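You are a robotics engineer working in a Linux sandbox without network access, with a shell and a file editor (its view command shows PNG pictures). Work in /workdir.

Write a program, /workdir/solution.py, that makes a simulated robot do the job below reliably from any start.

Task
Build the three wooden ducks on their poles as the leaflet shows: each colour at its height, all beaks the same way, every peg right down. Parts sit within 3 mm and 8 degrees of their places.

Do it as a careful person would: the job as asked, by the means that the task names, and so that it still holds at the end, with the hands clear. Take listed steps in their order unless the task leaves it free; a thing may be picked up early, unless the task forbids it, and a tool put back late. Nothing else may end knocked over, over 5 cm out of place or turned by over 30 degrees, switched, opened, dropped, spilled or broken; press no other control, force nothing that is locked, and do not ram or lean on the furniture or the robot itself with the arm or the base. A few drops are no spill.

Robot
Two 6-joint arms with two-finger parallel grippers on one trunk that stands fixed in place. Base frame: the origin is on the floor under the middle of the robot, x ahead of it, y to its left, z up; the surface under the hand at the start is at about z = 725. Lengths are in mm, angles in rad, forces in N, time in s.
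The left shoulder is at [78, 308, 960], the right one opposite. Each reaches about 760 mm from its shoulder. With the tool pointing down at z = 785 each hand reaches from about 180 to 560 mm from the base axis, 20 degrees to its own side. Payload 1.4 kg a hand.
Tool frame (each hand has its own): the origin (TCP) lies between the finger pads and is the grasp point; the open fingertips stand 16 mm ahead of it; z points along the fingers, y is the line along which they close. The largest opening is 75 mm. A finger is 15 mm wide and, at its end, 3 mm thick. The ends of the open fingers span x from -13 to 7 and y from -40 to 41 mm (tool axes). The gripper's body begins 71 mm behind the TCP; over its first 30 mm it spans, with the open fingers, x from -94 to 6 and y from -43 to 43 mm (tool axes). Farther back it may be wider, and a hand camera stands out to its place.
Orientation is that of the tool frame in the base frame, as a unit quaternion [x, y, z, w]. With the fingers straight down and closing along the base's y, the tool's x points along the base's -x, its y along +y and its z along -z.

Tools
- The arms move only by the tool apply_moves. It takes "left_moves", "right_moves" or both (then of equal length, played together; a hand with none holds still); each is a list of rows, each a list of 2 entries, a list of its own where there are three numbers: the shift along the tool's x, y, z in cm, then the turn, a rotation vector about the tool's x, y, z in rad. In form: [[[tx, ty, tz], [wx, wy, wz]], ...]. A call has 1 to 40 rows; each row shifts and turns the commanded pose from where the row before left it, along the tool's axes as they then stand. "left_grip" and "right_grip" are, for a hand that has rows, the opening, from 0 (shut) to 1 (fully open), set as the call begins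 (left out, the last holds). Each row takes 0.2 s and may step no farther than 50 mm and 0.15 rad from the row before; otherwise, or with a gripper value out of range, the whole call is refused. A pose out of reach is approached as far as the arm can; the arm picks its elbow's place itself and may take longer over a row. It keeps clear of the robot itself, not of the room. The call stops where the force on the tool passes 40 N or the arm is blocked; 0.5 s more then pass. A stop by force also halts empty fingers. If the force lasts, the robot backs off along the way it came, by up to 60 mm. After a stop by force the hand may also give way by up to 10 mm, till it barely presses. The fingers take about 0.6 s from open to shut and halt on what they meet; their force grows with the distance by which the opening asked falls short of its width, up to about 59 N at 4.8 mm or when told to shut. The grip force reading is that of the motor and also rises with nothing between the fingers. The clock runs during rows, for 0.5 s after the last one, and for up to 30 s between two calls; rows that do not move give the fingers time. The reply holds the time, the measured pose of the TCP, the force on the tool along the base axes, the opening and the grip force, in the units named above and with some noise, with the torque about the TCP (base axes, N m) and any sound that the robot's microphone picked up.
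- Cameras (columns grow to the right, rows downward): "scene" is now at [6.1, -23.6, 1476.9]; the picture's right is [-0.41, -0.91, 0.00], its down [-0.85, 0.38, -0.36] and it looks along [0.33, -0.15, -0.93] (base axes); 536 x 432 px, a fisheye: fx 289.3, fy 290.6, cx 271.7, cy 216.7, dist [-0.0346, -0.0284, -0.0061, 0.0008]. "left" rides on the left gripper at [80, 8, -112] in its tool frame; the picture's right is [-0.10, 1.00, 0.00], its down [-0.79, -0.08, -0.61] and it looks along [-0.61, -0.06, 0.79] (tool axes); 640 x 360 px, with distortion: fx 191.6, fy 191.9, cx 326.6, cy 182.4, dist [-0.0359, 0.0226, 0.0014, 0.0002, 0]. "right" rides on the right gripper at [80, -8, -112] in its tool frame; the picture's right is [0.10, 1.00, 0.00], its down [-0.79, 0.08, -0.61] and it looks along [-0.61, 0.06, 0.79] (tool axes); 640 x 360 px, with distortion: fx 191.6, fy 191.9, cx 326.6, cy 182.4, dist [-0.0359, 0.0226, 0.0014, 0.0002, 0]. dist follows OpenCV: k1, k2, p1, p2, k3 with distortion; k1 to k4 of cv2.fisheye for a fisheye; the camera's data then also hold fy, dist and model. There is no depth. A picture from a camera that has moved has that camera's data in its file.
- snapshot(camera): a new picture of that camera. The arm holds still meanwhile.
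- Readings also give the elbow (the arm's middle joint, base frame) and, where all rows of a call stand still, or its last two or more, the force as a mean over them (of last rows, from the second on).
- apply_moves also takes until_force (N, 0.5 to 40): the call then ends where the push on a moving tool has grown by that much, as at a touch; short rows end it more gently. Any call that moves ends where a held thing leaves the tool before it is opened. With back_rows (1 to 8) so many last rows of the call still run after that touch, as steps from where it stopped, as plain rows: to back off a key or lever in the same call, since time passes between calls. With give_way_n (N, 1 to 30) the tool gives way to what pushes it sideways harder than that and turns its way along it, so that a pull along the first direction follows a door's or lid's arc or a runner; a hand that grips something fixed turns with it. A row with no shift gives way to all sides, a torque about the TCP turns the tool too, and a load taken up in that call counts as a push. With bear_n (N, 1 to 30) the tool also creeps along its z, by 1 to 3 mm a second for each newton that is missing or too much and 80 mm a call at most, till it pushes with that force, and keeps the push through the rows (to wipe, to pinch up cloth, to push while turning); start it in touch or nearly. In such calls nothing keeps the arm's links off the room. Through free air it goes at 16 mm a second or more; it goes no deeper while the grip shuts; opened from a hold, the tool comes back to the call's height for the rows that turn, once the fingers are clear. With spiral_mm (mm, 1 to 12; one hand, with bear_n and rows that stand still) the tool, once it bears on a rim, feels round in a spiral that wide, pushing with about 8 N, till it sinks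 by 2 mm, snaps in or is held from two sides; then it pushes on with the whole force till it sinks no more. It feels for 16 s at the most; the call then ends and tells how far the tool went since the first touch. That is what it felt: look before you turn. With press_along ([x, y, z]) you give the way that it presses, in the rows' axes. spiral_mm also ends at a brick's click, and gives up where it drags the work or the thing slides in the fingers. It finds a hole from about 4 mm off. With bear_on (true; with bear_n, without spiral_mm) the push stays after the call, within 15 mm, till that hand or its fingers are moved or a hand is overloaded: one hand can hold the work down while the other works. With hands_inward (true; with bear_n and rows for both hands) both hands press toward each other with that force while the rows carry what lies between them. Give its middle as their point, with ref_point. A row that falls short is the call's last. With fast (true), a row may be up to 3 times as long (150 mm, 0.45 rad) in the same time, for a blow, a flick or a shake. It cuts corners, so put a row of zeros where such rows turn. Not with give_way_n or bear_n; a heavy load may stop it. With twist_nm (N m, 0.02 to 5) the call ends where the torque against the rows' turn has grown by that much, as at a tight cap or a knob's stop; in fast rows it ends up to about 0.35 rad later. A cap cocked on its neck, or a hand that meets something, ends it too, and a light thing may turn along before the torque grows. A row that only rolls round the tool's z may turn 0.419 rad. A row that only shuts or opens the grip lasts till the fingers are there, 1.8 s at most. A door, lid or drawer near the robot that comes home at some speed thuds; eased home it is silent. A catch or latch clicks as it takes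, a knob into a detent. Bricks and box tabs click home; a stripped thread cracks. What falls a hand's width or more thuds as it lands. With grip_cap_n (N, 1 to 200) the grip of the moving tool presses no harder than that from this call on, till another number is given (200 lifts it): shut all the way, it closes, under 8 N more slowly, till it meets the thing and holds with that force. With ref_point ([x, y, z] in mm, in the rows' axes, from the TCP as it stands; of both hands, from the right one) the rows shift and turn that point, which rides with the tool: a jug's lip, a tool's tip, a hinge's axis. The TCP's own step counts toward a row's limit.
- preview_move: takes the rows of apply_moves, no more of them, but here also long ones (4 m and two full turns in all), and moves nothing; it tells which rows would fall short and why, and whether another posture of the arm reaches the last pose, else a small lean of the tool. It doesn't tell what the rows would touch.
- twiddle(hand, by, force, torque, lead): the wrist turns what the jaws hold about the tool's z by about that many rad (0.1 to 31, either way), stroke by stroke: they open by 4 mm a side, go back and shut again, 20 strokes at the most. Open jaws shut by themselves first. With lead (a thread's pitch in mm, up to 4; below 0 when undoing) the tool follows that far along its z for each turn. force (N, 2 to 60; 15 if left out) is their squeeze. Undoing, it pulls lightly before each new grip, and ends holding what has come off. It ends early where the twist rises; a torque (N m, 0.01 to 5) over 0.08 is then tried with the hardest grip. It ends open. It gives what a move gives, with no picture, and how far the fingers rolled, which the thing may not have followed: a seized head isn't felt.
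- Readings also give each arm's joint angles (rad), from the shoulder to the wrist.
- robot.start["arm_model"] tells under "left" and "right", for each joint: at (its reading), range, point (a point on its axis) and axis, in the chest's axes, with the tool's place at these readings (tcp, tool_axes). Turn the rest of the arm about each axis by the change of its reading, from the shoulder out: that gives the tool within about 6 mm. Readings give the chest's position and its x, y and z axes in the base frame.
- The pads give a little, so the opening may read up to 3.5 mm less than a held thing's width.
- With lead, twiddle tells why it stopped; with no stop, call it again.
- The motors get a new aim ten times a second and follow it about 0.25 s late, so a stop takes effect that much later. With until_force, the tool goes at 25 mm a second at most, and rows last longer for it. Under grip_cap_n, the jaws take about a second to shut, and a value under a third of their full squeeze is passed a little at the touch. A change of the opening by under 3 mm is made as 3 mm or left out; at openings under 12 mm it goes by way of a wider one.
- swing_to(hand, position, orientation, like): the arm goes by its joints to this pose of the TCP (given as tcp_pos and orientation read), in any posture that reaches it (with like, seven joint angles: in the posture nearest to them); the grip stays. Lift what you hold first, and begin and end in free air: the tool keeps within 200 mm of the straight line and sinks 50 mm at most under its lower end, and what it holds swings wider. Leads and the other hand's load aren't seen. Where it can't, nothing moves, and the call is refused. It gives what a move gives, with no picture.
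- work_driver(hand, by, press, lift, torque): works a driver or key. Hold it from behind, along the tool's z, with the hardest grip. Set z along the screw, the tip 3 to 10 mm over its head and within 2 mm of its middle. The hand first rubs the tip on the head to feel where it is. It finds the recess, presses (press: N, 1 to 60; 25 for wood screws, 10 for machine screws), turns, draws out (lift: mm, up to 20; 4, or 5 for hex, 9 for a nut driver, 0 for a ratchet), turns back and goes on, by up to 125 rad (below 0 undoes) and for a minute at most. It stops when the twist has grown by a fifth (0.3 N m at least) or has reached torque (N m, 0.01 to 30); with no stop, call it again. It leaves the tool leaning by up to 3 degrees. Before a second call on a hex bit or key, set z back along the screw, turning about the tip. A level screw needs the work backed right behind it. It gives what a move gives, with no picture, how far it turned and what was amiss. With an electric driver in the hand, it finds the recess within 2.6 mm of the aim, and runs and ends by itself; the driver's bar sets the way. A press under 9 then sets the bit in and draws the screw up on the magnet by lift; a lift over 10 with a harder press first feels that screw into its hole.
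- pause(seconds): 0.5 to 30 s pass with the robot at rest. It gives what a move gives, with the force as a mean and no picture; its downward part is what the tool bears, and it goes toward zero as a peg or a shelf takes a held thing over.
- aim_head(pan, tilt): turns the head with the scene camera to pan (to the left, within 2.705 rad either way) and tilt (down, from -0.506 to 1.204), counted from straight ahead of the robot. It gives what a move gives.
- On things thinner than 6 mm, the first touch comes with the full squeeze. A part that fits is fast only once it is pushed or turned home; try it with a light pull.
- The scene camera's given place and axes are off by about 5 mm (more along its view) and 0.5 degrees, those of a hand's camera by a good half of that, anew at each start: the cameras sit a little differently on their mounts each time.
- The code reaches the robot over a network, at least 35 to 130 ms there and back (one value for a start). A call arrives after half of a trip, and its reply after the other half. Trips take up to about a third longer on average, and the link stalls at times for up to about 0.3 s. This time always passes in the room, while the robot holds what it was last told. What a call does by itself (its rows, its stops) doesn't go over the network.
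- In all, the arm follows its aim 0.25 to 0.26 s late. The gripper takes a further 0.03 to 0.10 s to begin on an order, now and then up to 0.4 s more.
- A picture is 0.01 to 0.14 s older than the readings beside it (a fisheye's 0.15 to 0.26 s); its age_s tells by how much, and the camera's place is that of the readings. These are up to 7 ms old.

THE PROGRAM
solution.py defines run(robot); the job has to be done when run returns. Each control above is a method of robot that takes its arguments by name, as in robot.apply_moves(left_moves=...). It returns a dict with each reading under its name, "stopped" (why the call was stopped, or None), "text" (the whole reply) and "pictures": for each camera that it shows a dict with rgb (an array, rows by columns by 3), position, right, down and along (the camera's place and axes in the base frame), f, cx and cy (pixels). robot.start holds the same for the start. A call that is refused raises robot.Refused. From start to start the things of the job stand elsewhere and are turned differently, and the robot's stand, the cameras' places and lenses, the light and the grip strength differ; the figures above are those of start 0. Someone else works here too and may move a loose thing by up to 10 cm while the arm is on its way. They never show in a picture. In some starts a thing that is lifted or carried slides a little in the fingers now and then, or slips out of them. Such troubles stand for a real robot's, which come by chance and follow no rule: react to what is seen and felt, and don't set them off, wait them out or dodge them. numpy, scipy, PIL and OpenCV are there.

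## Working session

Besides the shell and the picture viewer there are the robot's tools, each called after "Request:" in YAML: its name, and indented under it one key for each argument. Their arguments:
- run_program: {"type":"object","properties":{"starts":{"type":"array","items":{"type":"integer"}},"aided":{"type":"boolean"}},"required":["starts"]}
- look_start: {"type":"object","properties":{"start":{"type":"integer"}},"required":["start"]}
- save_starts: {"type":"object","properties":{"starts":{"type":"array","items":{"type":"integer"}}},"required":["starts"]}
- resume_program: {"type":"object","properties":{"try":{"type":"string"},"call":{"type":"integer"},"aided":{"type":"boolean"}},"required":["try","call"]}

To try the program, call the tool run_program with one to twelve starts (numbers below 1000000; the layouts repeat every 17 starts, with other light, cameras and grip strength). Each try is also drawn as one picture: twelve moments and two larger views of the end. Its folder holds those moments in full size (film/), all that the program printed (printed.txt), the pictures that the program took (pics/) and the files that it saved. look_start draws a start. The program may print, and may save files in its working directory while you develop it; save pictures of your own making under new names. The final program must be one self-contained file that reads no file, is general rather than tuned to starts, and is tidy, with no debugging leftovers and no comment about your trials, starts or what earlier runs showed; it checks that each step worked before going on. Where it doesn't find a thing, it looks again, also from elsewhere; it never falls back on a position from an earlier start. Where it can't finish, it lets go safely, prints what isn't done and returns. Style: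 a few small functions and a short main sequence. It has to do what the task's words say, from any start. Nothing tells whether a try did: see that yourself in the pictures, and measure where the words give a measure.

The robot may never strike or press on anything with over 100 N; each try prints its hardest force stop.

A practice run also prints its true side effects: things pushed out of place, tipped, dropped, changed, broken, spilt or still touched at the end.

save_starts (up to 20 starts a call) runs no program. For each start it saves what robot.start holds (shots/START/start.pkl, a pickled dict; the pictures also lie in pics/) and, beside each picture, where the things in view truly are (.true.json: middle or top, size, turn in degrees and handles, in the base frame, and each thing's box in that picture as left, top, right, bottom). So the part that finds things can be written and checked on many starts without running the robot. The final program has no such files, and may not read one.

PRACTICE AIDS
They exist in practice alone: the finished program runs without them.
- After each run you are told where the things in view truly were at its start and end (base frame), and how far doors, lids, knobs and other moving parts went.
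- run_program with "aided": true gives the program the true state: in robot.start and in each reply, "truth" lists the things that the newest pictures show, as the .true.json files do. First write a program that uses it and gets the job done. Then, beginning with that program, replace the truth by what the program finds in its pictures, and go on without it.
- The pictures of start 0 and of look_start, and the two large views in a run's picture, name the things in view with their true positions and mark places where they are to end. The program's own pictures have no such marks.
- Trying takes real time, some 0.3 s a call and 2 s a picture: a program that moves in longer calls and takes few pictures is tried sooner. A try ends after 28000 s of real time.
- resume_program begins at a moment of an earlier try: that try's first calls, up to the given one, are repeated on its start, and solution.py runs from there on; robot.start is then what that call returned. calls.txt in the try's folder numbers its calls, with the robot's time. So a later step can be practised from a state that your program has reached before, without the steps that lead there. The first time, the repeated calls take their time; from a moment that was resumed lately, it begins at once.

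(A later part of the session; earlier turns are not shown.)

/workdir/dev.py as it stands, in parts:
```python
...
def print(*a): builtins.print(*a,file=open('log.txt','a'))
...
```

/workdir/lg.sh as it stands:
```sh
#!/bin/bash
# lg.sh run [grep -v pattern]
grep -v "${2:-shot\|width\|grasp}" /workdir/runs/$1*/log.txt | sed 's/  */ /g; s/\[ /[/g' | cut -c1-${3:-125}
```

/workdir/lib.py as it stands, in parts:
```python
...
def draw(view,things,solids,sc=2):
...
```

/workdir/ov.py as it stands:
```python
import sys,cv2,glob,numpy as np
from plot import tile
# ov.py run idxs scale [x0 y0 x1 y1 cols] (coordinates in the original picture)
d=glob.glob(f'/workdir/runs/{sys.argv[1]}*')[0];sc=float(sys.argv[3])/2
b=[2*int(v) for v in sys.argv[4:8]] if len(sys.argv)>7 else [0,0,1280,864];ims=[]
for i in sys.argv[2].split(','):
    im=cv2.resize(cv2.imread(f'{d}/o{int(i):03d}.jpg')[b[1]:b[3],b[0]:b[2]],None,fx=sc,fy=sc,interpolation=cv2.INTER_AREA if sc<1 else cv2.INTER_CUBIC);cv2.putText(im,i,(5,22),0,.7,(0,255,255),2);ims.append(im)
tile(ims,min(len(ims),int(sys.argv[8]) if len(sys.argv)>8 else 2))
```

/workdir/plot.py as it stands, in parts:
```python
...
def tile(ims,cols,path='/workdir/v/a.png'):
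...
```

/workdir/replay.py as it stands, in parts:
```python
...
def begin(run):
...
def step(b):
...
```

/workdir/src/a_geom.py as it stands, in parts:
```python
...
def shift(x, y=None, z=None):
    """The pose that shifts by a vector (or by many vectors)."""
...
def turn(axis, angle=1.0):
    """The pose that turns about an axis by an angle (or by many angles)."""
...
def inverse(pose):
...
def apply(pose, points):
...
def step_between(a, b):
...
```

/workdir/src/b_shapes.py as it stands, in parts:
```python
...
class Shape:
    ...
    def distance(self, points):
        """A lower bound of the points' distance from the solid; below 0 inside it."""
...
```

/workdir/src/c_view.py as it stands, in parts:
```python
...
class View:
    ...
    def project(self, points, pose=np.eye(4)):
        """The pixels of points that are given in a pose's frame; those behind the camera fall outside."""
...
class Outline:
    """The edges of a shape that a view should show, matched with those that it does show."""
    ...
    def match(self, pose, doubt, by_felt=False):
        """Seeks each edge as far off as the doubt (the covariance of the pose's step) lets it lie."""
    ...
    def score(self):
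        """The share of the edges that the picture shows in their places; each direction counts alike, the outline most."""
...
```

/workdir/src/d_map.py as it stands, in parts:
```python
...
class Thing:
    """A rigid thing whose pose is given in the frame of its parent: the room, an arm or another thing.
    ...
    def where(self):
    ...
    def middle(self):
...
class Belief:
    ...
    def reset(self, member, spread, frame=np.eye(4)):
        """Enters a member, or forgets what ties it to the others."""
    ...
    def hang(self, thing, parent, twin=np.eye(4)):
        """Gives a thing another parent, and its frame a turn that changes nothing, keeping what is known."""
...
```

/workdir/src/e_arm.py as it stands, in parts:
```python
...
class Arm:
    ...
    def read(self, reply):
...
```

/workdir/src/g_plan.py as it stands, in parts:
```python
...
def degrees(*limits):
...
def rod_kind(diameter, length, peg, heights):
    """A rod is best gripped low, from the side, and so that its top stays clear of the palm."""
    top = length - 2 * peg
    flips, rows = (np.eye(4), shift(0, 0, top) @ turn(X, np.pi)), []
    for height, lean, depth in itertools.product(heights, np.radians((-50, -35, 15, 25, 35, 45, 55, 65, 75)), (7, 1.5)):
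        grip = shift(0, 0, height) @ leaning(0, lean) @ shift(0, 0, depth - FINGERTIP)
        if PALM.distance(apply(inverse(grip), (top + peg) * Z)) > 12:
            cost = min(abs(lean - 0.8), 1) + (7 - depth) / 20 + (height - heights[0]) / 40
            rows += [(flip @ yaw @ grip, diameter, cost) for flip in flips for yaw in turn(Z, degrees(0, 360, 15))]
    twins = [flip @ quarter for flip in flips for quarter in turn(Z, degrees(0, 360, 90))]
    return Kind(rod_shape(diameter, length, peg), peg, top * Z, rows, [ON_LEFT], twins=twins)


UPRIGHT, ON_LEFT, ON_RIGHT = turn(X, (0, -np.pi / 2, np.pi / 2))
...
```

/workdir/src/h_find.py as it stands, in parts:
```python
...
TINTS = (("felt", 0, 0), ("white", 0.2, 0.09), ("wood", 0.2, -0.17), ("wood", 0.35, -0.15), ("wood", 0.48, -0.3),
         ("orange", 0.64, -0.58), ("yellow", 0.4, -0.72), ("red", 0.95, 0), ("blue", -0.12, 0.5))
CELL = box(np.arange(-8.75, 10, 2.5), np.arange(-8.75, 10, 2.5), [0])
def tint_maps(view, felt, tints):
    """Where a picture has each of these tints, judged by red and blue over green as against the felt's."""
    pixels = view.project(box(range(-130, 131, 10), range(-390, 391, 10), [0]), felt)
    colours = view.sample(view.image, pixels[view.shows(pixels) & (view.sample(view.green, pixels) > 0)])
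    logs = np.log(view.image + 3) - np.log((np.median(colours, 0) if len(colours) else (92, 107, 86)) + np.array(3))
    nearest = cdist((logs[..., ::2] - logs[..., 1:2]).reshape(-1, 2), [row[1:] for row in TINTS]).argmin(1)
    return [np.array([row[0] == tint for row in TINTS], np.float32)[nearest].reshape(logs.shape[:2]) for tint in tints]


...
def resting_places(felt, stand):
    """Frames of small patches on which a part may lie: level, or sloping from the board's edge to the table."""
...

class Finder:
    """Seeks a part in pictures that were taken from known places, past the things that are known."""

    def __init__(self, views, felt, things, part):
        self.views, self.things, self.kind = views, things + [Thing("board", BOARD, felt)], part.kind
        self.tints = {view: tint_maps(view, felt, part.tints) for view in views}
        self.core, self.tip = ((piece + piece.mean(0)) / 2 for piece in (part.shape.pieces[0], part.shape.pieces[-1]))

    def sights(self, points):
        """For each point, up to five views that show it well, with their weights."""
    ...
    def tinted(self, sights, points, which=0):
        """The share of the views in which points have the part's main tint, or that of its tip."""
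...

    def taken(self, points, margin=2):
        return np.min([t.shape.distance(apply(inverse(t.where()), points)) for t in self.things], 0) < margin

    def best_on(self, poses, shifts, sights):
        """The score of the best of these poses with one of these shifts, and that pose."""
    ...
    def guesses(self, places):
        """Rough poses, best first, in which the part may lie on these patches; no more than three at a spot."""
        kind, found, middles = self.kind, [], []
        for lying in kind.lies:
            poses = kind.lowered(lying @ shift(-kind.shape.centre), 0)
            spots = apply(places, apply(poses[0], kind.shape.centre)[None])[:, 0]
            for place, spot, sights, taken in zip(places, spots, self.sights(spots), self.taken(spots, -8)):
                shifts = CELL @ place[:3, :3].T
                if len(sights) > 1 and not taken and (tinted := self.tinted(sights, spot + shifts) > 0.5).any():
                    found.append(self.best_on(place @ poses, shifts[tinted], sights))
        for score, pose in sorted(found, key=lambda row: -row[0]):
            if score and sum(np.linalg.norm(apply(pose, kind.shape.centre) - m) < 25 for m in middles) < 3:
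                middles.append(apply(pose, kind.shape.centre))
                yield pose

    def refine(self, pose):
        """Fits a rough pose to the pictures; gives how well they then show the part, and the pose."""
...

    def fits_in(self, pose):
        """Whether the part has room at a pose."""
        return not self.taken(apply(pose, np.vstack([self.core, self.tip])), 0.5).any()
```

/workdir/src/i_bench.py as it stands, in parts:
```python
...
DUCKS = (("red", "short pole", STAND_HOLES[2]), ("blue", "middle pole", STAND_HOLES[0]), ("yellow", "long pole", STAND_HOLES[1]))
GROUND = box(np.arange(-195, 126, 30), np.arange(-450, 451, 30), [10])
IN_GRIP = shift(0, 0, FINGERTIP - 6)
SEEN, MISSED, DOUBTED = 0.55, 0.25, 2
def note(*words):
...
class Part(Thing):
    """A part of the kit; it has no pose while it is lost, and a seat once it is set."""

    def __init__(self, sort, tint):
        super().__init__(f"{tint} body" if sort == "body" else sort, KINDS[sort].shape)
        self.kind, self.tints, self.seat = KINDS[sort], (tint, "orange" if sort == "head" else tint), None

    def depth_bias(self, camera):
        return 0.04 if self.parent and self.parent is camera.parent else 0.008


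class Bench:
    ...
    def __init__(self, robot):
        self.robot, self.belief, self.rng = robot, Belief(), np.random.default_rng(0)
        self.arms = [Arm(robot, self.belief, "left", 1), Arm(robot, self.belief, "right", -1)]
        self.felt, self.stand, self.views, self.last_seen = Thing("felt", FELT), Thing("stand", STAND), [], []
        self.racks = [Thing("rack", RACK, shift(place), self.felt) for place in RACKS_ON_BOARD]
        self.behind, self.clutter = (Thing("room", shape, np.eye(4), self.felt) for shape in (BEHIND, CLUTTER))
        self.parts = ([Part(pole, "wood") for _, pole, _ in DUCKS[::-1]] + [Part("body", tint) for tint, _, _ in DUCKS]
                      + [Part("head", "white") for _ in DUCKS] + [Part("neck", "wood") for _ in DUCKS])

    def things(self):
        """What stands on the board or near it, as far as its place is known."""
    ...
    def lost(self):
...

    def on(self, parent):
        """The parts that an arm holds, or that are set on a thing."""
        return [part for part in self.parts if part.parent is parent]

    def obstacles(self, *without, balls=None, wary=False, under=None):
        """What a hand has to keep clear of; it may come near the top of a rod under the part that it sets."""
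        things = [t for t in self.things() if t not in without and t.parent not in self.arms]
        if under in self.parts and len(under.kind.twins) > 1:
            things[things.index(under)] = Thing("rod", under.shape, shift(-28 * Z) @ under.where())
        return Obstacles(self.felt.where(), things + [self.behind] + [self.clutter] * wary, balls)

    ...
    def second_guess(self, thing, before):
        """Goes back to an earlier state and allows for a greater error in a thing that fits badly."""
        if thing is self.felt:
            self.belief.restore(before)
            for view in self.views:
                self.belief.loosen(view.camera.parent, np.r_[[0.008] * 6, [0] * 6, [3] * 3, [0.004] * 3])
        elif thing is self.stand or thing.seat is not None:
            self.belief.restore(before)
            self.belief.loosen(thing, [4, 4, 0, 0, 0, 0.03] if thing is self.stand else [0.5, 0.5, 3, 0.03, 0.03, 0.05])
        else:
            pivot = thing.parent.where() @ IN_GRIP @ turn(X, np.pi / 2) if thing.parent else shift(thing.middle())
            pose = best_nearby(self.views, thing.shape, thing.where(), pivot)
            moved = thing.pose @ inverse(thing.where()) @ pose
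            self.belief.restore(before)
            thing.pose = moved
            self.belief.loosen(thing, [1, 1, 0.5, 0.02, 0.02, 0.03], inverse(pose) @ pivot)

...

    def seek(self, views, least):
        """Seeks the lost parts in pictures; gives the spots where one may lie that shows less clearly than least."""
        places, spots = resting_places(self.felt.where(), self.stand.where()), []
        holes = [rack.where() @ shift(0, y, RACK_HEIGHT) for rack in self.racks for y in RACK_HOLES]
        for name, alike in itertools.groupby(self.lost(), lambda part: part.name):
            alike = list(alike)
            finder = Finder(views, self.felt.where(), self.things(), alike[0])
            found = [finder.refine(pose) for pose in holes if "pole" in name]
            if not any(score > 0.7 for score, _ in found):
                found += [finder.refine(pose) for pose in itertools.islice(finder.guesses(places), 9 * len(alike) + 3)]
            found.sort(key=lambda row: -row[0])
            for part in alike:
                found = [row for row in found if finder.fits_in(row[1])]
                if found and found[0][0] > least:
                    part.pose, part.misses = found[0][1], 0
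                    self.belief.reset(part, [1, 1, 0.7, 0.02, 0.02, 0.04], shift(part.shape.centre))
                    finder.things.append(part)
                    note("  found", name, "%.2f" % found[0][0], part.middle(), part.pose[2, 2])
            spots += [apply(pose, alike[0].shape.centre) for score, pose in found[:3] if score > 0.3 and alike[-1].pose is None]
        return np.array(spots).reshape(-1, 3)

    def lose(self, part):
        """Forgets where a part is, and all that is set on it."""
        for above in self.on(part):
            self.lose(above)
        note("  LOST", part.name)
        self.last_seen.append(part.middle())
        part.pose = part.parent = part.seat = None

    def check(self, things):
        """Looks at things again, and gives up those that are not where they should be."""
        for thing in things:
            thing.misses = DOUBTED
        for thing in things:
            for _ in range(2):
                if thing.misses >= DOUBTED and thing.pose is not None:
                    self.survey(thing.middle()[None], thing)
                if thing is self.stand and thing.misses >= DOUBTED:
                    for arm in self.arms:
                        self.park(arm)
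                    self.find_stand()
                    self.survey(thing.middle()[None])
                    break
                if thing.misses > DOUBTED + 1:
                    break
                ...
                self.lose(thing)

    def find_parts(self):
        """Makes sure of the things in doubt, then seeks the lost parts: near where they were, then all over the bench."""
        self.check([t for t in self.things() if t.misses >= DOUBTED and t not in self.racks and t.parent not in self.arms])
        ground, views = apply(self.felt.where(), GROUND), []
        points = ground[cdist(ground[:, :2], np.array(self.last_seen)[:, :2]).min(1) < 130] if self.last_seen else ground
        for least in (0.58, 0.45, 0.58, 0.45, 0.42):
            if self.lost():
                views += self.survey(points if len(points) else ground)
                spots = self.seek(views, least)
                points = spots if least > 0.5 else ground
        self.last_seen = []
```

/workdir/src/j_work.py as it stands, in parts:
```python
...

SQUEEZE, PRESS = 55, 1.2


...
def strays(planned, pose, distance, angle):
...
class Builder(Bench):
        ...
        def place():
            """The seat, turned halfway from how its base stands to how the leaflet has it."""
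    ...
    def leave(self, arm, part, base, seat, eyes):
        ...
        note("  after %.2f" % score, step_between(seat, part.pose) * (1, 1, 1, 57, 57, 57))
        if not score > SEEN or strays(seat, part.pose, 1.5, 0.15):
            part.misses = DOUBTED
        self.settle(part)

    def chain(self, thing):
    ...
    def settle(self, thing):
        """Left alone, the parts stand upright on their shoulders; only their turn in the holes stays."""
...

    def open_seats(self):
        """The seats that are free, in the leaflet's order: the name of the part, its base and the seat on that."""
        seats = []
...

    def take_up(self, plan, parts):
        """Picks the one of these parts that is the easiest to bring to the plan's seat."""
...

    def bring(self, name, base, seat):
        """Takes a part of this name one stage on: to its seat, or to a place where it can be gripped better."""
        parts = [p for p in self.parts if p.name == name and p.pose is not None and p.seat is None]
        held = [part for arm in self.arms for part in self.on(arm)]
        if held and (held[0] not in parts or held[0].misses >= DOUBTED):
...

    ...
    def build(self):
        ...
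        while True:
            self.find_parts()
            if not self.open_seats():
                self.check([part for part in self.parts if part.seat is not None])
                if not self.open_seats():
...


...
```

```bash
cd /workdir; ./lg.sh 028 "xxxx" 150 | head -120
```

```text
 shot 1 l [-3.8 0.9 1. ] felt 0.92 stand 0.87 t 0.4
 shot 2 l [-0. 0.2 0.1] felt 0.95 stand 0.76 t 0.2
 shot 3 l [-2.4 -2.9 -1.2] felt 1.00 stand 0.98 t 0.1
 shot 4 l [0.4 -0.9 0.9] felt 0.96 stand 0.91 t 0.2
 shot 5 l [0.5 1.7 -0.7] felt 0.97 stand 0.80 t 0.1
 again stand 0.62 -> 0.63
 shot 6 l [1. -2.1 -0.7] felt 0.92 stand 0.62 t 0.5
 shot 7 r [-6.1 -3.3 -1.5] felt 0.91 stand 0.90 t 0.4
 shot 8 r [-0.2 -0.3 1.5] felt 0.99 stand 0.72 t 0.3
 shot 9 r [1.3 -1.8 1.5] felt 0.92 stand 0.81 t 0.2
 shot 10 r [0.2 0.4 0.7] felt 0.91 t 0.2
 shot 11 r [1.1 -2.3 0.2] felt 0.84 stand 0.84 t 0.3
 shot 12 r [-1.1 0.1 -0.1] felt 0.95 stand 0.73 t 0.2
 shot 13 r [-0.3 0.7 -0.5] felt 1.00 stand 0.84 t 0.2
 found long pole 0.62 [393.66 -234.98 815.42] 0.999990207587458
 found middle pole 0.60 [394.56 -295.48 799.4 ] 0.9999552625309585
 found red body 0.92 [485.42 282.86 750.08] 0.9988781019545757
 found blue body 0.92 [489. 220.49 750.57] 0.9994495548727522
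 found yellow body 0.92 [379.25 65.68 750.59] 0.9998064528745793
 found head 0.84 [353.32 330.89 744.78] 0.9992971068640799
 found head 0.84 [383.87 172.51 744.08] 0.9999995264414911
 found head 0.83 [337.29 240.12 734.68] 0.9998963834858346
 found neck 0.69 [363.48 -432.43 753.24] 0.9997727302229887
 found neck 0.69 [354.31 -34.95 762.51] 0.9999363388543578
 found neck 0.63 [528.82 -359.1 761.78] 0.9998470831075233
 shot 14 l [0.2 1.9 -0.4] felt 1.00 stand 0.92 t 0.4
 again stand 0.30 -> 0.70
 shot 15 r [-1.4 0.1 -1.2] felt 1.00 stand 0.70 t 0.7
 found short pole 0.50 [394.66 -355.78 783.17] 0.9999945809233253
PICK short pole right cost 0.1 level 0 skew 0.00 at [-5.53 -1.48 59.73] z [0.68 0.19 -0.71] call 40
 again short pole 0.57 -> 0.59
 shot 16 r [-0. 0.1 0.3] felt 0.99 stand 0.83 short po 0.57 t 1.2
 again short pole 0.43 -> 0.48
 shot 17 r [-0. -0. 0.6] felt 0.97 stand 0.89 short po 0.43 t 0.9
 again short pole 0.54 -> 0.58
 shot 18 r [-0.1 -0.3 0.1] felt 0.93 stand 0.90 short po 0.54 t 1.0
 grasp miss [0.66 0.01 -0.04] [0.18 0.14 0.25]
 width 14.7 16
 again short pole 0.34 -> 0.25
 shot 19 r [-0. -0.1 0. ] felt 0.92 stand 0.91 short po 0.34 t 1.3
TO 3 cost 0.1 [506.99 81.96 770. ] z [0.68 0.19 -0.71] call 50
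 lookout [-55.71 207.96 55.61] own [-141.19 -50.27 97.52]
 again short pole 0.51 -> 0.52
 shot 20 lr [2. 2.8 -0.8] [0. -1.7 -2.2] felt 0.97 stand 0.75 short po 0.51 t 1.1
 drift [-4.64 -3.66 -7.37]
 again short pole 0.57 -> 0.59
 shot 22 lr [-0. -0.2 -0.2] [1.2 -0.5 0.2] felt 0.98 stand 0.73 short po 0.57 t 1.7
 again stand 0.58 -> 0.67
 again short pole 0.47 -> 0.61
 shot 24 lr [-0.1 -0.1 -0.1] [0.2 -0.3 -0.5] felt 0.91 stand 0.58 short po 0.61 t 1.7
 again stand 0.55 -> 0.64
 again short pole 0.55 -> 0.56
 shot 26 lr [-0.1 -0. -0.1] [0.4 -0.3 0.1] felt 0.86 stand 0.55 short po 0.55 t 2.3
 hover 2 [3.84 2.24 5.95] [0.1 -0.72 0. ] [-0.27 -0.09 -0.18]
 lean [-0.31 -0.73 -0.63]
 stir [2.22 -1.53 -4.27]
 again stand 0.59 -> 0.58
 again short pole 0.53 -> 0.53
 shot 28 lr [-0. -0. -0.1] [-1.6 1.3 -0.1] felt 0.78 stand 0.59 short po 0.53 t 2.4
 seen [0.22 -0.11 -4.28] [-0.06 -0.09 -0.19]
 pressed [0.59 -0.29 -11.38]
 again felt 0.67 -> 0.98
 again short pole 0.55 -> 0.55
 shot 30 lr [-1.1 -0.9 -1.2] [-0.8 -0.6 -0.5] felt 0.98 stand 0.72 short po 0.55 t 2.8
 seat [0.01 -0.23 -11.54] [0.67 0.05 -0.35] [1.4 1.6 0.9]
 again short pole 0.43 -> 0.43
 shot 32 lr [-0.1 -0.2 -0.2] [1.5 -1.4 -0.2] felt 0.99 stand 0.73 short po 0.43 t 1.1
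 after 0.43 [0.02 -0.08 0.21 -0. 0. 0.27]
 again short pole 0.39 -> 0.41
 shot 34 l [2.4 1.9 0.5] felt 0.87 stand 0.83 short po 0.39 t 0.5
 again stand 0.61 -> 0.61
 again short pole 0.32 -> 0.32
 shot 35 l [0. 0.6 0. ] felt 0.98 stand 0.61 short po 0.32 t 1.0
 again short pole 0.34 -> 0.34
 shot 36 l [0.7 0.7 -0.8] felt 0.97 stand 0.93 short po 0.34 t 0.8
 again short pole 0.45 -> 0.46
 shot 37 l [0.4 -1. 1.3] felt 0.97 stand 0.82 short po 0.45 t 0.6
 LOST short pole
 again stand 0.05 -> 0.08
 shot 38 l [-0.1 -2.1 1.9] felt 0.89 stand 0.05 t 0.9
 again stand 0.03 -> 0.05
 shot 39 l [0.8 1.1 1. ] felt 0.88 stand 0.03 t 0.8
 again stand 0.05 -> 0.05
 shot 40 l [0.5 1.3 0.6] felt 0.82 stand 0.05 t 0.8
 shot 41 l [-0. -3.2 -0.5] felt 0.78 t 0.2
 shot 42 l [0.5 -0.5 -0.2] felt 1.00 t 0.1
 again stand 0.05 -> 0.07
 shot 43 l [0.6 1.7 0.6] felt 0.88 stand 0.05 t 1.0
 again stand 0.03 -> 0.03
 shot 44 l [1.2 0.5 0.6] felt 0.91 stand 0.03 t 0.8
 again stand 0.02 -> 0.02
 shot 45 l [0.1 -1.2 0.2] felt 0.78 stand 0.02 t 0.3
 again stand 0.03 -> 0.03
 shot 46 l [0.4 1.3 0.1] felt 0.83 stand 0.03 t 0.5
 again stand 0.03 -> 0.03
 shot 47 l [0.3 -0.7 0. ] felt 0.82 stand 0.03 t 0.3
 again stand 0.10 -> 0.08
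 shot 48 l [0.6 -0.5 2. ] felt 0.92 stand 0.10 t 0.8
 again stand 0.04 -> 0.04
 shot 49 r [0.6 0.4 0.4] felt 0.85 stand 0.04 t 0.8
 again stand 0.00 -> 0.00
 shot 50 r [0.2 -0.2 0.9] felt 0.85 stand 0.00 t 0.4
 again stand 0.01 -> 0.01
 shot 51 r [0.6 -0.3 0.1] felt 0.86 stand 0.01 t 0.8
 shot 52 r [1.8 -0.3 -1.8] felt 1.00 t 0.3
 again stand 0.00 -> 0.00
 shot 53 r [-0.6 0.3 -1. ] felt 0.94 stand 0.00 t 0.6
 again stand 0.00 -> 0.00
 shot 54 r [-0.3 0.9 -0. ] felt 0.85 stand 0.00 t 0.7
 again stand 0.01 -> 0.02
 shot 55 r [1.1 -1.4 -0.7] felt 0.81 stand 0.01 t 1.1
 again stand 0.02 -> 0.02
 shot 56 l [0.7 1.2 1. ] felt 0.86 stand 0.02 t 0.9
 again stand 0.05 -> 0.05
 shot 57 l [0.5 0.8 0.9] felt 0.92 stand 0.05 t 0.8
 again stand 0.04 -> 0.05
 shot 58 l [0.6 -1.1 0.2] felt 0.83 stand 0.04 t 0.7
 again stand 0.04 -> 0.04
 shot 59 l [-0. 0.8 -0.7] felt 0.72 stand 0.04 t 0.8
 again stand 0.02 -> 0.02
```

```bash
cd /workdir; python3 ov.py 028 7,8,9,10,11,12,13,15 0.8
```

```text
(no output)
```

View /workdir/v/a.png

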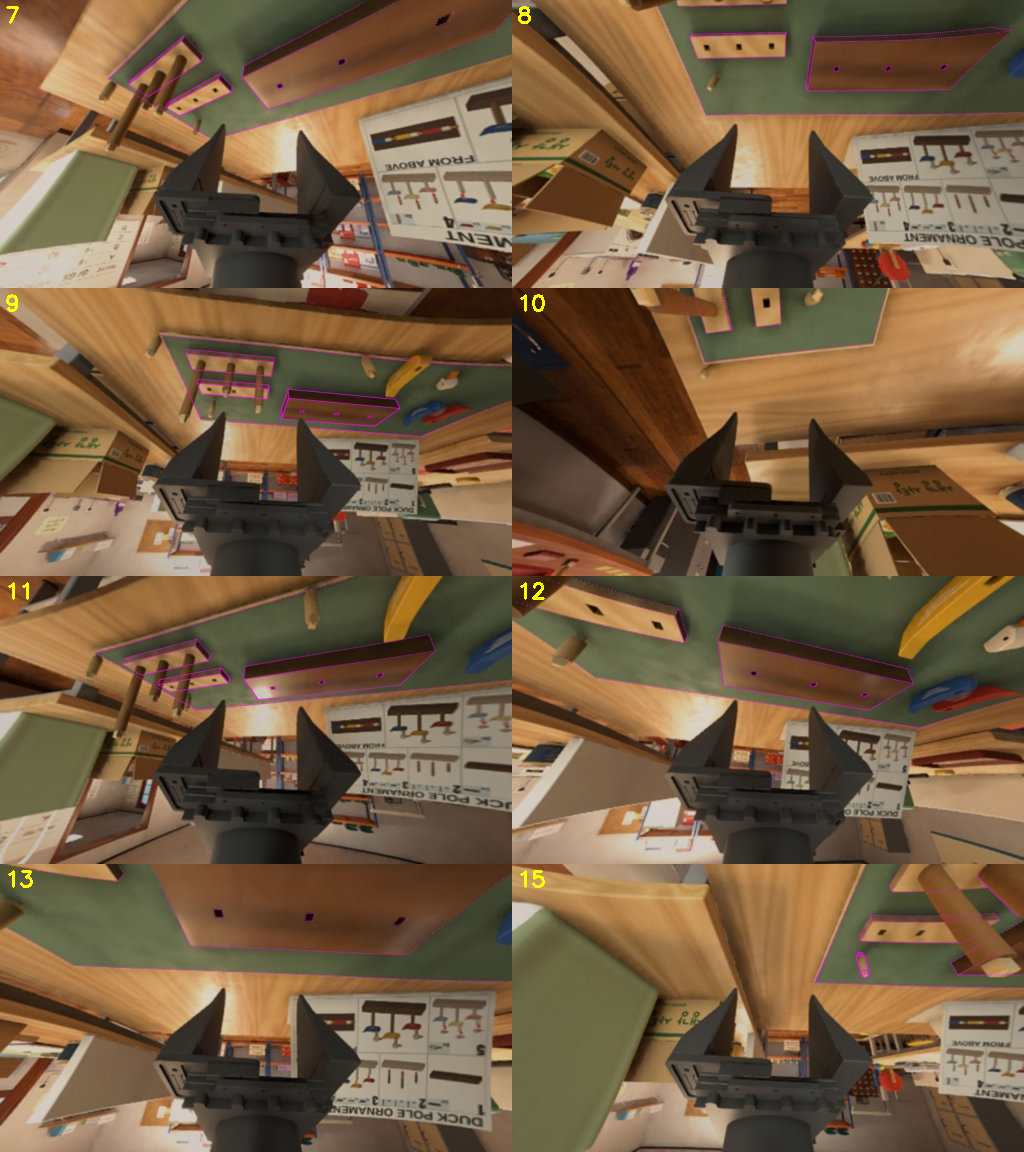

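```bash
cd /workdir; cat t29.py | head -30; cat > t34.py <<'E'
from t29 import *
def survey(run,n):
    b=begin(run);views=[]
    while b.robot.n<n: step(b);views+=b.views
    return b,views
b,views=survey('028',14)
holes=[b.racks[0].where()@shift(0,y,RACK_HEIGHT) for y in RACK_HOLES]
ims=[]
for p in b.parts[:3]:
    F=Finder(views,b.felt.where(),b.things(),p)
    for h in holes:
        sc,pose=F.refine(h);S=F.sights(apply(h,p.shape.centre[None]))[0]
        th=Thing('g',p.shape,pose)
        es=[]
        for v in S:
            o=Outline(v,p.shape,pose,v.hands+[(t.shape,t.where(),t.blur) for t in F.things]);o.match(pose,np.zeros((6,6)));es.append(o.score())
        print(p.name,'%.2f'%sc,step_between(h,pose),[views.index(v)+1 for v in S],np.array(es),[F.tinted(S,apply(pose,q),k).mean().round(2) for k,q in enumerate((F.core,F.tip))])
for k in (6,8,10):
    v=views[k];c=v.project(apply(holes[1],60*Z))
    T=[Thing('g',p.shape,holes[j]) for p,j in zip(b.parts,(0,2,1))]
    ims.append(cv2.getRectSubPix(draw(v,T,T,4),(500,560),tuple(map(float,c*4))))
tile(ims,3)
E
python3 t34.py
```

```text
from replay import *
def get(run):
    f=f'v/{run}.pkl'
    if os.path.exists(f): d=pickle.load(open(f,'rb'))
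    else:
        b=begin(run);d=dict(views=[])
        while b.robot.n<len(b.robot.shots):
            step(b);v=b.views[0];d['views'].append((b.robot.n-1,v.pose,[h[1] for h in v.hands]))
        d.update(felt=b.felt.where(),stand=b.stand.where(),truth=truth(b));pickle.dump(d,open(f,'wb'))
    views=[]
    for i,pose,hands in d['views']:
        v=View(load(run,i));v.pose=pose;v.hands=[(s,p,1) for s,p in zip([FINGERS[-1],FINGERS[1],PALM]*2,hands)];views.append(v)
    return views,d
if __name__=='__main__':
  for run in [RUNS[int(k)] for k in sys.argv[1:]] or RUNS:
    views,d=get(run);felt=d['felt'];things=[Thing('stand',STAND,d['stand'])]+[Thing('rack',RACK,felt@shift(p)) for p in RACKS_ON_BOARD]
    holes=[r.pose@shift(0,y,RACK_HEIGHT) for r in things[1:] for y in RACK_HOLES];places=resting_places(felt,d['stand']);print(run,len(places))
    for k,tint,n in [('long pole','wood',1),('middle pole','wood',1),('short pole','wood',1),('body','red',1),('body','blue',1),('body','yellow',1),('head','white',3),('neck','wood',3)]:
        t0=time.time();F=Finder(views,felt,things,Part(k,KINDS[k],tint));sh=KINDS[k].shape
        G=[(0,h) for h in holes] if 'pole' in k else F.guesses(places);t1=time.time();out=[]
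        keep=[]
        for g,p in G:
            c=apply(p,sh.centre)
            if sum(np.linalg.norm(c-o)<25 for o in keep)<3:
                keep.append(c);out.append((*F.refine(p),len(out)))
            if len(out)>=6*n+3: break
        out.sort(key=lambda r:-r[0]);txt=''
        for j in range(n+1):
            out=[o for o in out if not F.taken(apply(o[1],sh.centre[None])).any()]
            if not out: break
long pole 0.42 [ 0.28 -0.    0.01 -0.   -0.   -0.04] [10, 9, 7, 11] [0.68 0.9  0.81 0.81] [np.float64(0.51), np.float64(0.74)]
long pole 0.58 [-1.54  2.21  2.43  0.02  0.01 -0.01] [9, 7, 11] [0.56 0.51 0.51] [np.float64(0.71), np.float64(0.72)]
long pole 0.62 [-1.45  1.36  2.43  0.    0.   -0.07] [7, 11, 9] [0.56 0.71 0.51] [np.float64(0.83), np.float64(0.88)]
middle pole 0.33 [ 0.3   0.07  0.18 -0.   -0.01 -0.06] [10, 9, 7, 11] [0.6  0.63 0.58 0.59] [np.float64(0.52), np.float64(0.64)]
middle pole 0.61 [-0.92  1.36  1.6   0.02  0.01  0.02] [9, 7, 11] [0.56 0.56 0.7 ] [np.float64(0.77), np.float64(0.65)]
middle pole 0.84 [ 0.11 -0.13  0.08 -0.   -0.01 -0.01] [7, 11, 9] [0.85 0.88 0.79] [np.float64(0.87), np.float64(0.32)]
short pole 0.34 [ 0.15  0.1   0.25 -0.   -0.   -0.  ] [10, 9, 7, 11] [0.56 0.63 0.56 0.62] [np.float64(0.53), np.float64(0.53)]
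short pole 0.78 [-0.05  0.05 -0.15  0.   -0.   -0.1 ] [9, 7, 11] [0.82 0.84 0.61] [np.float64(0.73), np.float64(0.72)]
short pole 0.61 [ 0.09  0.04  0.36 -0.01 -0.02 -0.04] [7, 11, 9] [0.61 0.59 0.64] [np.float64(0.88), np.float64(0.98)]
```

View /workdir/v/a.png

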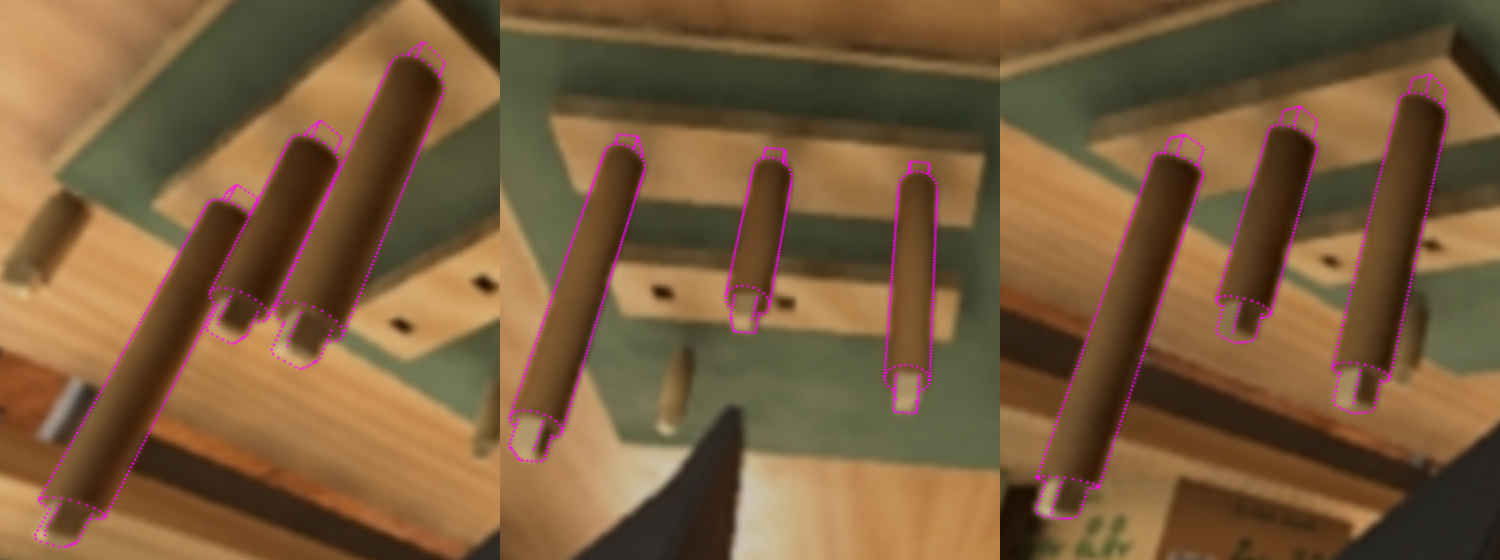

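```bash
cd /workdir; python3 ov.py 028 34,35,36,37,38,39 0.8; ./lg.sh 028 "shot\|again" 150 | tail -n +28 | head -60
```

```text
 LOST red body
 LOST blue body
 found blue body 0.83 [480.98 254.48 750.11] 0.9999212112580161
 found short pole 0.45 [351.14 178.01 742.22] 0.04062097611960602
 found red body 0.88 [479.75 302.24 752.47] 0.933516430772148
PICK short pole left cost 3.3 level 1 skew 0.00 at [-6.57 -11.38 12.48] z [-0.09 -0.3 -0.95] call 211
MISHAP the short pole is not where it was call 213
 LOST short pole
MISHAP no short pole was found call 291
 found short pole 0.64 [560.57 282.16 775.36] -0.3343262790922108
PICK short pole left cost 1.9 level 0 skew 0.00 at [0. -13.14 12.48] z [0.05 -0.07 -1. ] call 325
 grasp miss [-1.25 -1.44 -0.54] [0.05 -0.28 0.21]
 width 14.7 16
TO 4 cost 0.2 [558.98 242.65 840. ] z [0.96 0.18 -0.23] call 335
 lookout [-42.97 -209.51 53.43] own [-139.31 -16.22 21. ]
MISHAP the short pole or its seat is not where it should be call 340
TO 0 cost 0.2 [558.02 245.28 770. ] z [0.95 0.21 -0.23] call 341
 lookout [-24.67 -245.32 58.08] own [-138.79 -21.01 21.11]
 drift [-5.16 1.15 -10.28]
MISHAP the short pole or its seat is not where it should be call 350
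MISHAP there is no place to lay the short pole down call 351
MISHAP there is no place to lay the short pole down call 352
MISHAP there is no place to lay the short pole down call 353
```

View /workdir/v/a.png

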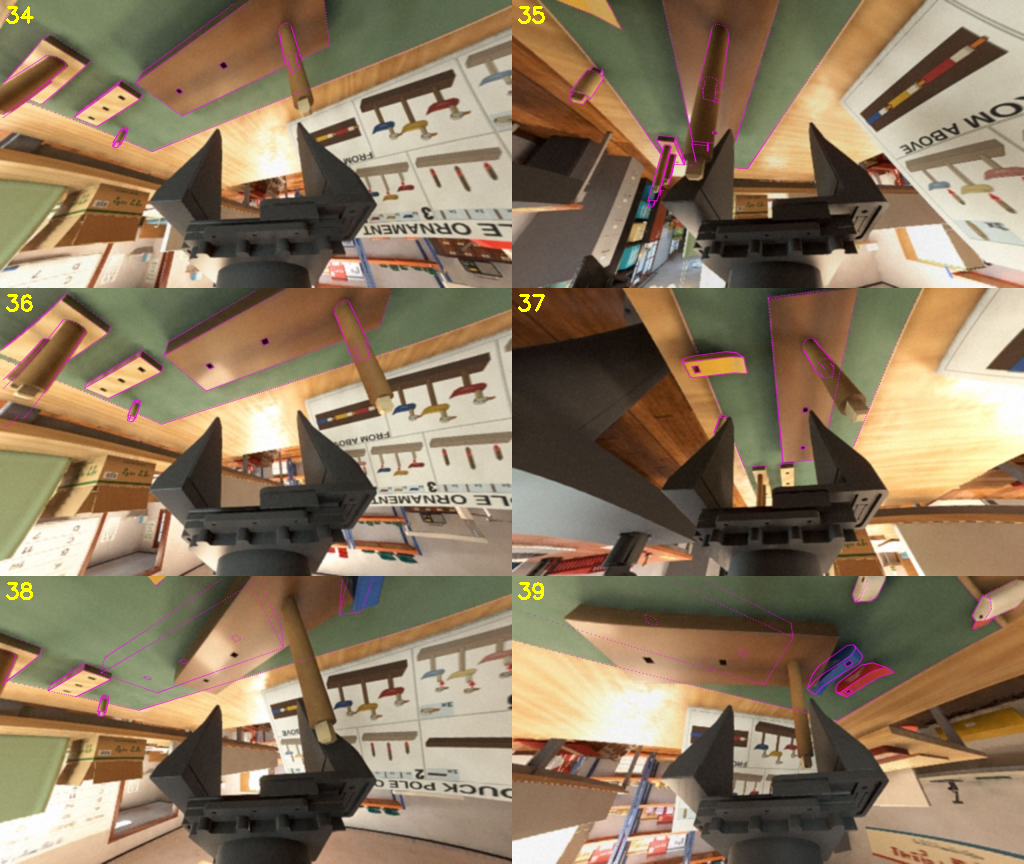

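```bash
cd /workdir; cp -r src bak/src3; python3 - <<'E'
def sub(f,a,b):
    s=open(f).read();assert a in s,(f,a);open(f,'w').write(s.replace(a,b))
h='src/h_find.py';i='src/i_bench.py';j='src/j_work.py';g='src/g_plan.py'
sub(h,'("orange", 0.64, -0.58)','("orange or shaded wood", 0.64, -0.58)')
sub(h,'row[0] == tint for','tint in row[0] for')
sub(g,'top * Z, rows, [ON_LEFT], twins=twins)','top * Z, rows, ON_LEFT @ turn(Z, degrees(0, 360, 15)), twins=twins)')
s=open(i).read();a=s.index('    def seek(');b=s.index('    def check(')
s=s[:a]+'''    def seek(self, views, least):
        """Seeks the lost parts in pictures; gives the spots where one may lie that shows less clearly than least."""
        places, found, spots = resting_places(self.felt.where(), self.stand.where()), [], []
        for name, alike in itertools.groupby(self.lost(), lambda part: part.name):
            alike = list(alike)
            finder = Finder(views, self.felt.where(), self.things(), alike[0])
            holes = [rack.where() @ shift(0, y, RACK_HEIGHT) for rack in self.racks for y in RACK_HOLES if "pole" in name]
            holes += [base.where() @ seat for wanted, base, seat in self.open_seats() if wanted == name and self.ghosts]
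            fits = [finder.refine(pose) for pose in holes]
            if sum(score > 0.72 for score, _ in fits) < len(alike):
                fits += [finder.refine(pose) for pose in itertools.islice(finder.guesses(places), 9 * len(alike) + 3)]
            found += [(score, pose, alike, finder) for score, pose in fits if score > 0.3]
        for score, pose, alike, finder in sorted(found, key=lambda row: -row[0]):
            if alike and finder.fits_in(pose, self.things()):
                if score > least:
                    part = alike.pop()
                    part.pose, part.misses = pose, 0
                    self.belief.reset(part, [1, 1, 0.7, 0.02, 0.02, 0.04], shift(part.shape.centre))
                    note("  found", part.name, "%.2f" % score, part.middle(), "%.2f" % part.pose[2, 2])
                else:
                    spots.append(apply(pose, alike[0].shape.centre))
        return np.array(spots[:3 * len(self.lost())]).reshape(-1, 3)

    def lose(self, part):
        """Forgets where a part is, and all that is set on it; a ghost keeps the hands out of its last place."""
        for above in self.on(part):
            self.lose(above)
        note("  LOST", part.name)
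        drop = (FELT_Z - part.middle()[2]) * (part.parent in self.arms)
        self.ghosts.append(Thing("ghost", part.shape, shift(0, 0, drop) @ part.where()))
        part.pose = part.parent = part.seat = None

'''+s[b:]
a=s.index('    def find_parts(')
s=s[:a]+'''    def find_parts(self):
        """Makes sure of the things in doubt and seeks the lost parts: near where they were, then all over the bench."""
        ground, views, points = apply(self.felt.where(), GROUND), [], None
        for least in (0.58, 0.45, 0.58, 0.45, 0.42):
            self.check([t for t in self.things() if t.misses >= DOUBTED and t not in self.racks and t.parent not in self.arms])
            if self.lost():
                if points is None:
                    lasts = np.array([ghost.middle() for ghost in self.ghosts]).reshape(-1, 3)
                    points = np.vstack([ground[(cdist(ground[:, :2], lasts[:, :2]) < 130).any(1)], lasts])
                views += self.survey(points if len(points) else ground)
                spots = self.seek(views, least)
                points = spots if least > 0.5 else ground
        if not self.lost():
            self.ghosts = []

    def open_seats(self):
        """The seats that are free, in the leaflet's order: the name of the part, its base and the seat on that."""
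        seats = []
        for tint, pole, y in DUCKS:
            base, seat = self.stand, shift(0, y, STAND_HEIGHT) @ turn(Z, np.pi / 2)
            for level, name in enumerate((pole, f"{tint} body", "neck", "head")):
                if not (above := [part for part in self.on(base) if part.name == name]):
                    seats.append((level, name, base, seat))
                    break
                base, seat = above[0], above[0].kind.socket
        return [row[1:] for row in sorted(seats, key=lambda row: row[0])]
'''
s=s.replace("self.views, self.last_seen =","self.views, self.ghosts =")
s=s.replace("things + [self.behind] + [self.clutter] * wary, balls)","things + [self.behind] + self.ghosts + [self.clutter] * wary, balls)")
s=s.replace("""            pivot = thing.parent.where() @ IN_GRIP @ turn(X, np.pi / 2) if thing.parent else shift(thing.middle())
""","""            held = thing.parent in self.arms
            pivot = thing.parent.where() @ IN_GRIP @ turn(X, np.pi / 2) if held else shift(thing.middle())
""")
s=s.replace("return 0.04 if self.parent and self.parent is camera.parent else 0.008","return 0.04 if self.parent and self.parent is camera.parent else 0.008")
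open(i,'w').write(s)
sub(h,'''    def taken(self, points, margin=2):
        return np.min([t.shape.distance(apply(inverse(t.where()), points)) for t in self.things], 0) < margin

''','')
sub(h,"self.taken(spots, -8)):","distance_from(self.things, spots) < -8):")
sub(h,'''    def fits_in(self, pose):
        """Whether the part has room at a pose."""
        return not self.taken(apply(pose, np.vstack([self.core, self.tip])), 0.5).any()''','''    def fits_in(self, pose, things):
        """Whether the part has room at a pose."""
        points = np.vstack([self.core, self.tip, np.linspace(self.core.min(0), self.core.max(0), 9)])
        return distance_from(self.things + things, apply(pose, points[points[:, 2] > 0])).min() > 0.5''')
sub(h,'''class Finder:''','''def distance_from(things, points):
    return np.min([t.shape.distance(apply(inverse(t.where()), points)) for t in things], 0)


class Finder:''')
s=open(j).read();a=s.index('    def open_seats(');b=s.index('    def take_up(')
s=s[:a]+'''    def count_in(self):
        """Counts as set each loose part that is seen right down in its seat."""
        for name, base, seat in self.open_seats():
            for part in self.loose(name):
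                for twin in part.kind.twins:
                    if part.parent not in self.arms and not strays(base.where() @ seat, part.where() @ twin, *SEATED):
                        self.belief.hang(part, base, twin)
                        part.seat = seat
                        self.settle(part)
                        return self.count_in()

    def loose(self, name):
        return [part for part in self.parts if part.name == name and part.pose is not None and part.seat is None]

'''+s[b:]
s=s.replace("parts = [p for p in self.parts if p.name == name and p.pose is not None and p.seat is None]\n        held = [part for arm in self.arms for part in self.on(arm)]","parts, held = self.loose(name), [part for arm in self.arms for part in self.on(arm)]")
s=s.replace('''        if not score > SEEN or strays(seat, part.pose, 1.5, 0.15):
            part.misses = DOUBTED
        self.settle(part)
''','''        if score > SEEN and not strays(seat, part.pose, *SEATED):
            return self.settle(part)
        self.belief.hang(part, self.felt)
        part.seat, part.misses = None, DOUBTED
''')
s=s.replace("SQUEEZE, PRESS = 55, 1.2","SQUEEZE, PRESS = 55, 1.2\nSEATED = 1.8, 0.15")
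s=s.replace("            self.find_parts()\n","            self.find_parts()\n            self.count_in()\n")
open(j,'w').write(s)
E
cat > t34.py <<'E'
from t29 import *
lib.note=print
def survey(run,n):
    b=begin(run);views=[]
    while b.robot.n<n: step(b);views+=b.views
    return b,views
b,views=survey('028',14)
t0=time.time();print(b.seek(views,0.58));print(time.time()-t0)
E
python3 t34.py
```

```text
      again stand 0.62 -> 0.62
  found red body 0.92 [485.23 282.84 750.19] 1.00
  found yellow body 0.92 [379.26  65.71 750.58] 1.00
  found blue body 0.92 [489.01 220.52 750.55] 1.00
  found head 0.85 [353.31 330.89 744.78] 1.00
  found middle pole 0.84 [ 394.7  -235.96  798.08] 1.00
  found head 0.84 [383.87 172.53 744.11] 1.00
  found head 0.82 [337.28 240.14 734.67] 1.00
  found long pole 0.82 [ 394.91 -355.81  813.01] 1.00
  found short pole 0.78 [ 394.89 -296.06  782.85] 1.00
  found neck 0.68 [354.32 -34.93 762.5 ] 1.00
  found neck 0.68 [ 363.51 -432.44  753.2 ] 1.00
  found neck 0.63 [ 528.95 -359.1   761.65] 1.00
[]
34.76884579658508
```

```bash
cd /workdir; cat > sub.py <<'E'
def sub(f,a,b):
    f={x[0]:'/workdir/src/'+x for x in __import__('os').listdir('/workdir/src')}.get(f,f)
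    s=open(f).read();assert a in s,(f,a);open(f,'w').write(s.replace(a,b))
E
python3 - <<'E'
from sub import sub
sub('h','''        return distance_from(self.things + things, apply(pose, points[points[:, 2] > 0])).min() > 0.5''','''        solid = (abs(points[:, :2]).max(1) > PEG_WIDTH / 2 + 1) | (points[:, 2] > self.kind.peg + 1)
        return distance_from(self.things + things, apply(pose, points[solid])).min() > 0.5''')
sub('i',"self.felt, self.stand, self.views, self.ghosts = Thing(\"felt\", FELT), Thing(\"stand\", STAND), [], []","self.felt, self.stand, self.views = Thing(\"felt\", FELT), Thing(\"stand\", STAND), []")
sub('i','''"""A part of the kit; it has no pose while it is lost, and a seat once it is set."""''','''"""A part of the kit; it has a seat once it is set. While it is lost it has no pose, but a ghost in its last place."""''')
sub('i','''self.kind, self.tints, self.seat = KINDS[sort], (tint, "orange" if sort == "head" else tint), None''','''self.kind, self.tints = KINDS[sort], (tint, "orange" if sort == "head" else tint)
        self.seat = self.ghost = None''')
sub('i','''    def on(self, parent):''','''    def ghosts(self):
        return [part.ghost for part in self.lost() if part.ghost]

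    def on(self, parent):''')
sub('i',"+ self.ghosts +","+ self.ghosts() +")
sub('i',"if wanted == name and self.ghosts]","if wanted == name and self.ghosts()]")
sub('i',"for ghost in self.ghosts]","for ghost in self.ghosts()]")
sub('i',"""        self.ghosts.append(Thing("ghost", part.shape, shift(0, 0, drop) @ part.where()))""","""        part.ghost = Thing("ghost", part.shape, shift(0, 0, drop) @ part.where())""")
sub('i',"""        if not self.lost():
            self.ghosts = []
""","")
sub('i','''"""Forgets where a part is, and all that is set on it; a ghost keeps the hands out of its last place."""''','''"""Forgets where a part is, and all that is set on it."""''')
E
echo ok
```

```text
ok
```

Request:
run_program:
  starts: [8]
  aided: true

```text
start 8: the program ran to its end; ended at 2327 s after 1035 calls; force stops 0; side effects: sotdae pole1 is still touched; picture: runs/029_start8/film.png
truly, at the start (base frame, mm): short pole middle [400.0, -295.0, 783.0], turned -90.0 degrees; red duck body middle [489.0, 284.0, 750.0], turned 175.0 degrees; duck neck middle [359.0, -34.0, 762.0], turned -19.0 degrees; duck head middle [342.0, 242.0, 734.0], turned -100.0 degrees; long pole middle [400.0, -355.0, 813.0], turned -90.0 degrees; yellow duck body middle [384.0, 67.0, 750.0], turned 0.0 degrees; duck neck middle [534.0, -357.0, 762.0], turned -134.0 degrees; duck head middle [359.0, 333.0, 743.0], turned -118.0 degrees; middle pole middle [400.0, -235.0, 798.0], turned -90.0 degrees; blue duck body middle [494.0, 222.0, 750.0], turned -15.0 degrees; duck neck middle [369.0, -432.0, 753.0], turned 27.0 degrees; duck head middle [388.0, 173.0, 743.0], turned 27.0 degrees; walnut stand middle [510.0, -15.0, 749.0], turned -90.0 degrees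; duck kit board middle [500.0, -15.0, 736.0], turned -90.0 degrees
truly, at the end (base frame, mm): short pole middle [510.0, 82.0, 799.0], turned -88.0 degrees; red duck body middle [489.0, 284.0, 750.0], turned 175.0 degrees; duck neck middle [359.0, -34.0, 762.0], turned -19.0 degrees; duck head middle [342.0, 242.0, 734.0], turned -100.0 degrees; long pole middle [227.0, -475.0, 987.0], turned -125.0 degrees; yellow duck body middle [384.0, 67.0, 750.0], turned 0.0 degrees; duck neck middle [534.0, -357.0, 762.0], turned -134.0 degrees; duck head middle [359.0, 333.0, 743.0], turned -118.0 degrees; middle pole middle [510.0, -112.0, 814.0], turned -91.0 degrees; blue duck body middle [494.0, 222.0, 750.0], turned -15.0 degrees; duck neck middle [369.0, -432.0, 753.0], turned 27.0 degrees; duck head middle [388.0, 174.0, 743.0], turned 27.0 degrees
truly, parts that move: ginger sweet carton back flap turns from 0 (shut) to 108 (open) degrees: 106 at the start, 106 to 106 on the way, 106 at the end; ginger sweet carton left flap turns from 0 (shut) to 108 (open) degrees: 100 at the start, 100 to 100 on the way, 100 at the end
the long pole does not go in
the long pole does not go in
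the long pole does not go in
the long pole does not go in
the long pole does not go in
the long pole does not go in
the long pole does not go in
the long pole does not go in
Not done: the long pole and what goes on it
Not done: the red body and what goes on it
Not done: the blue body and what goes on it
```

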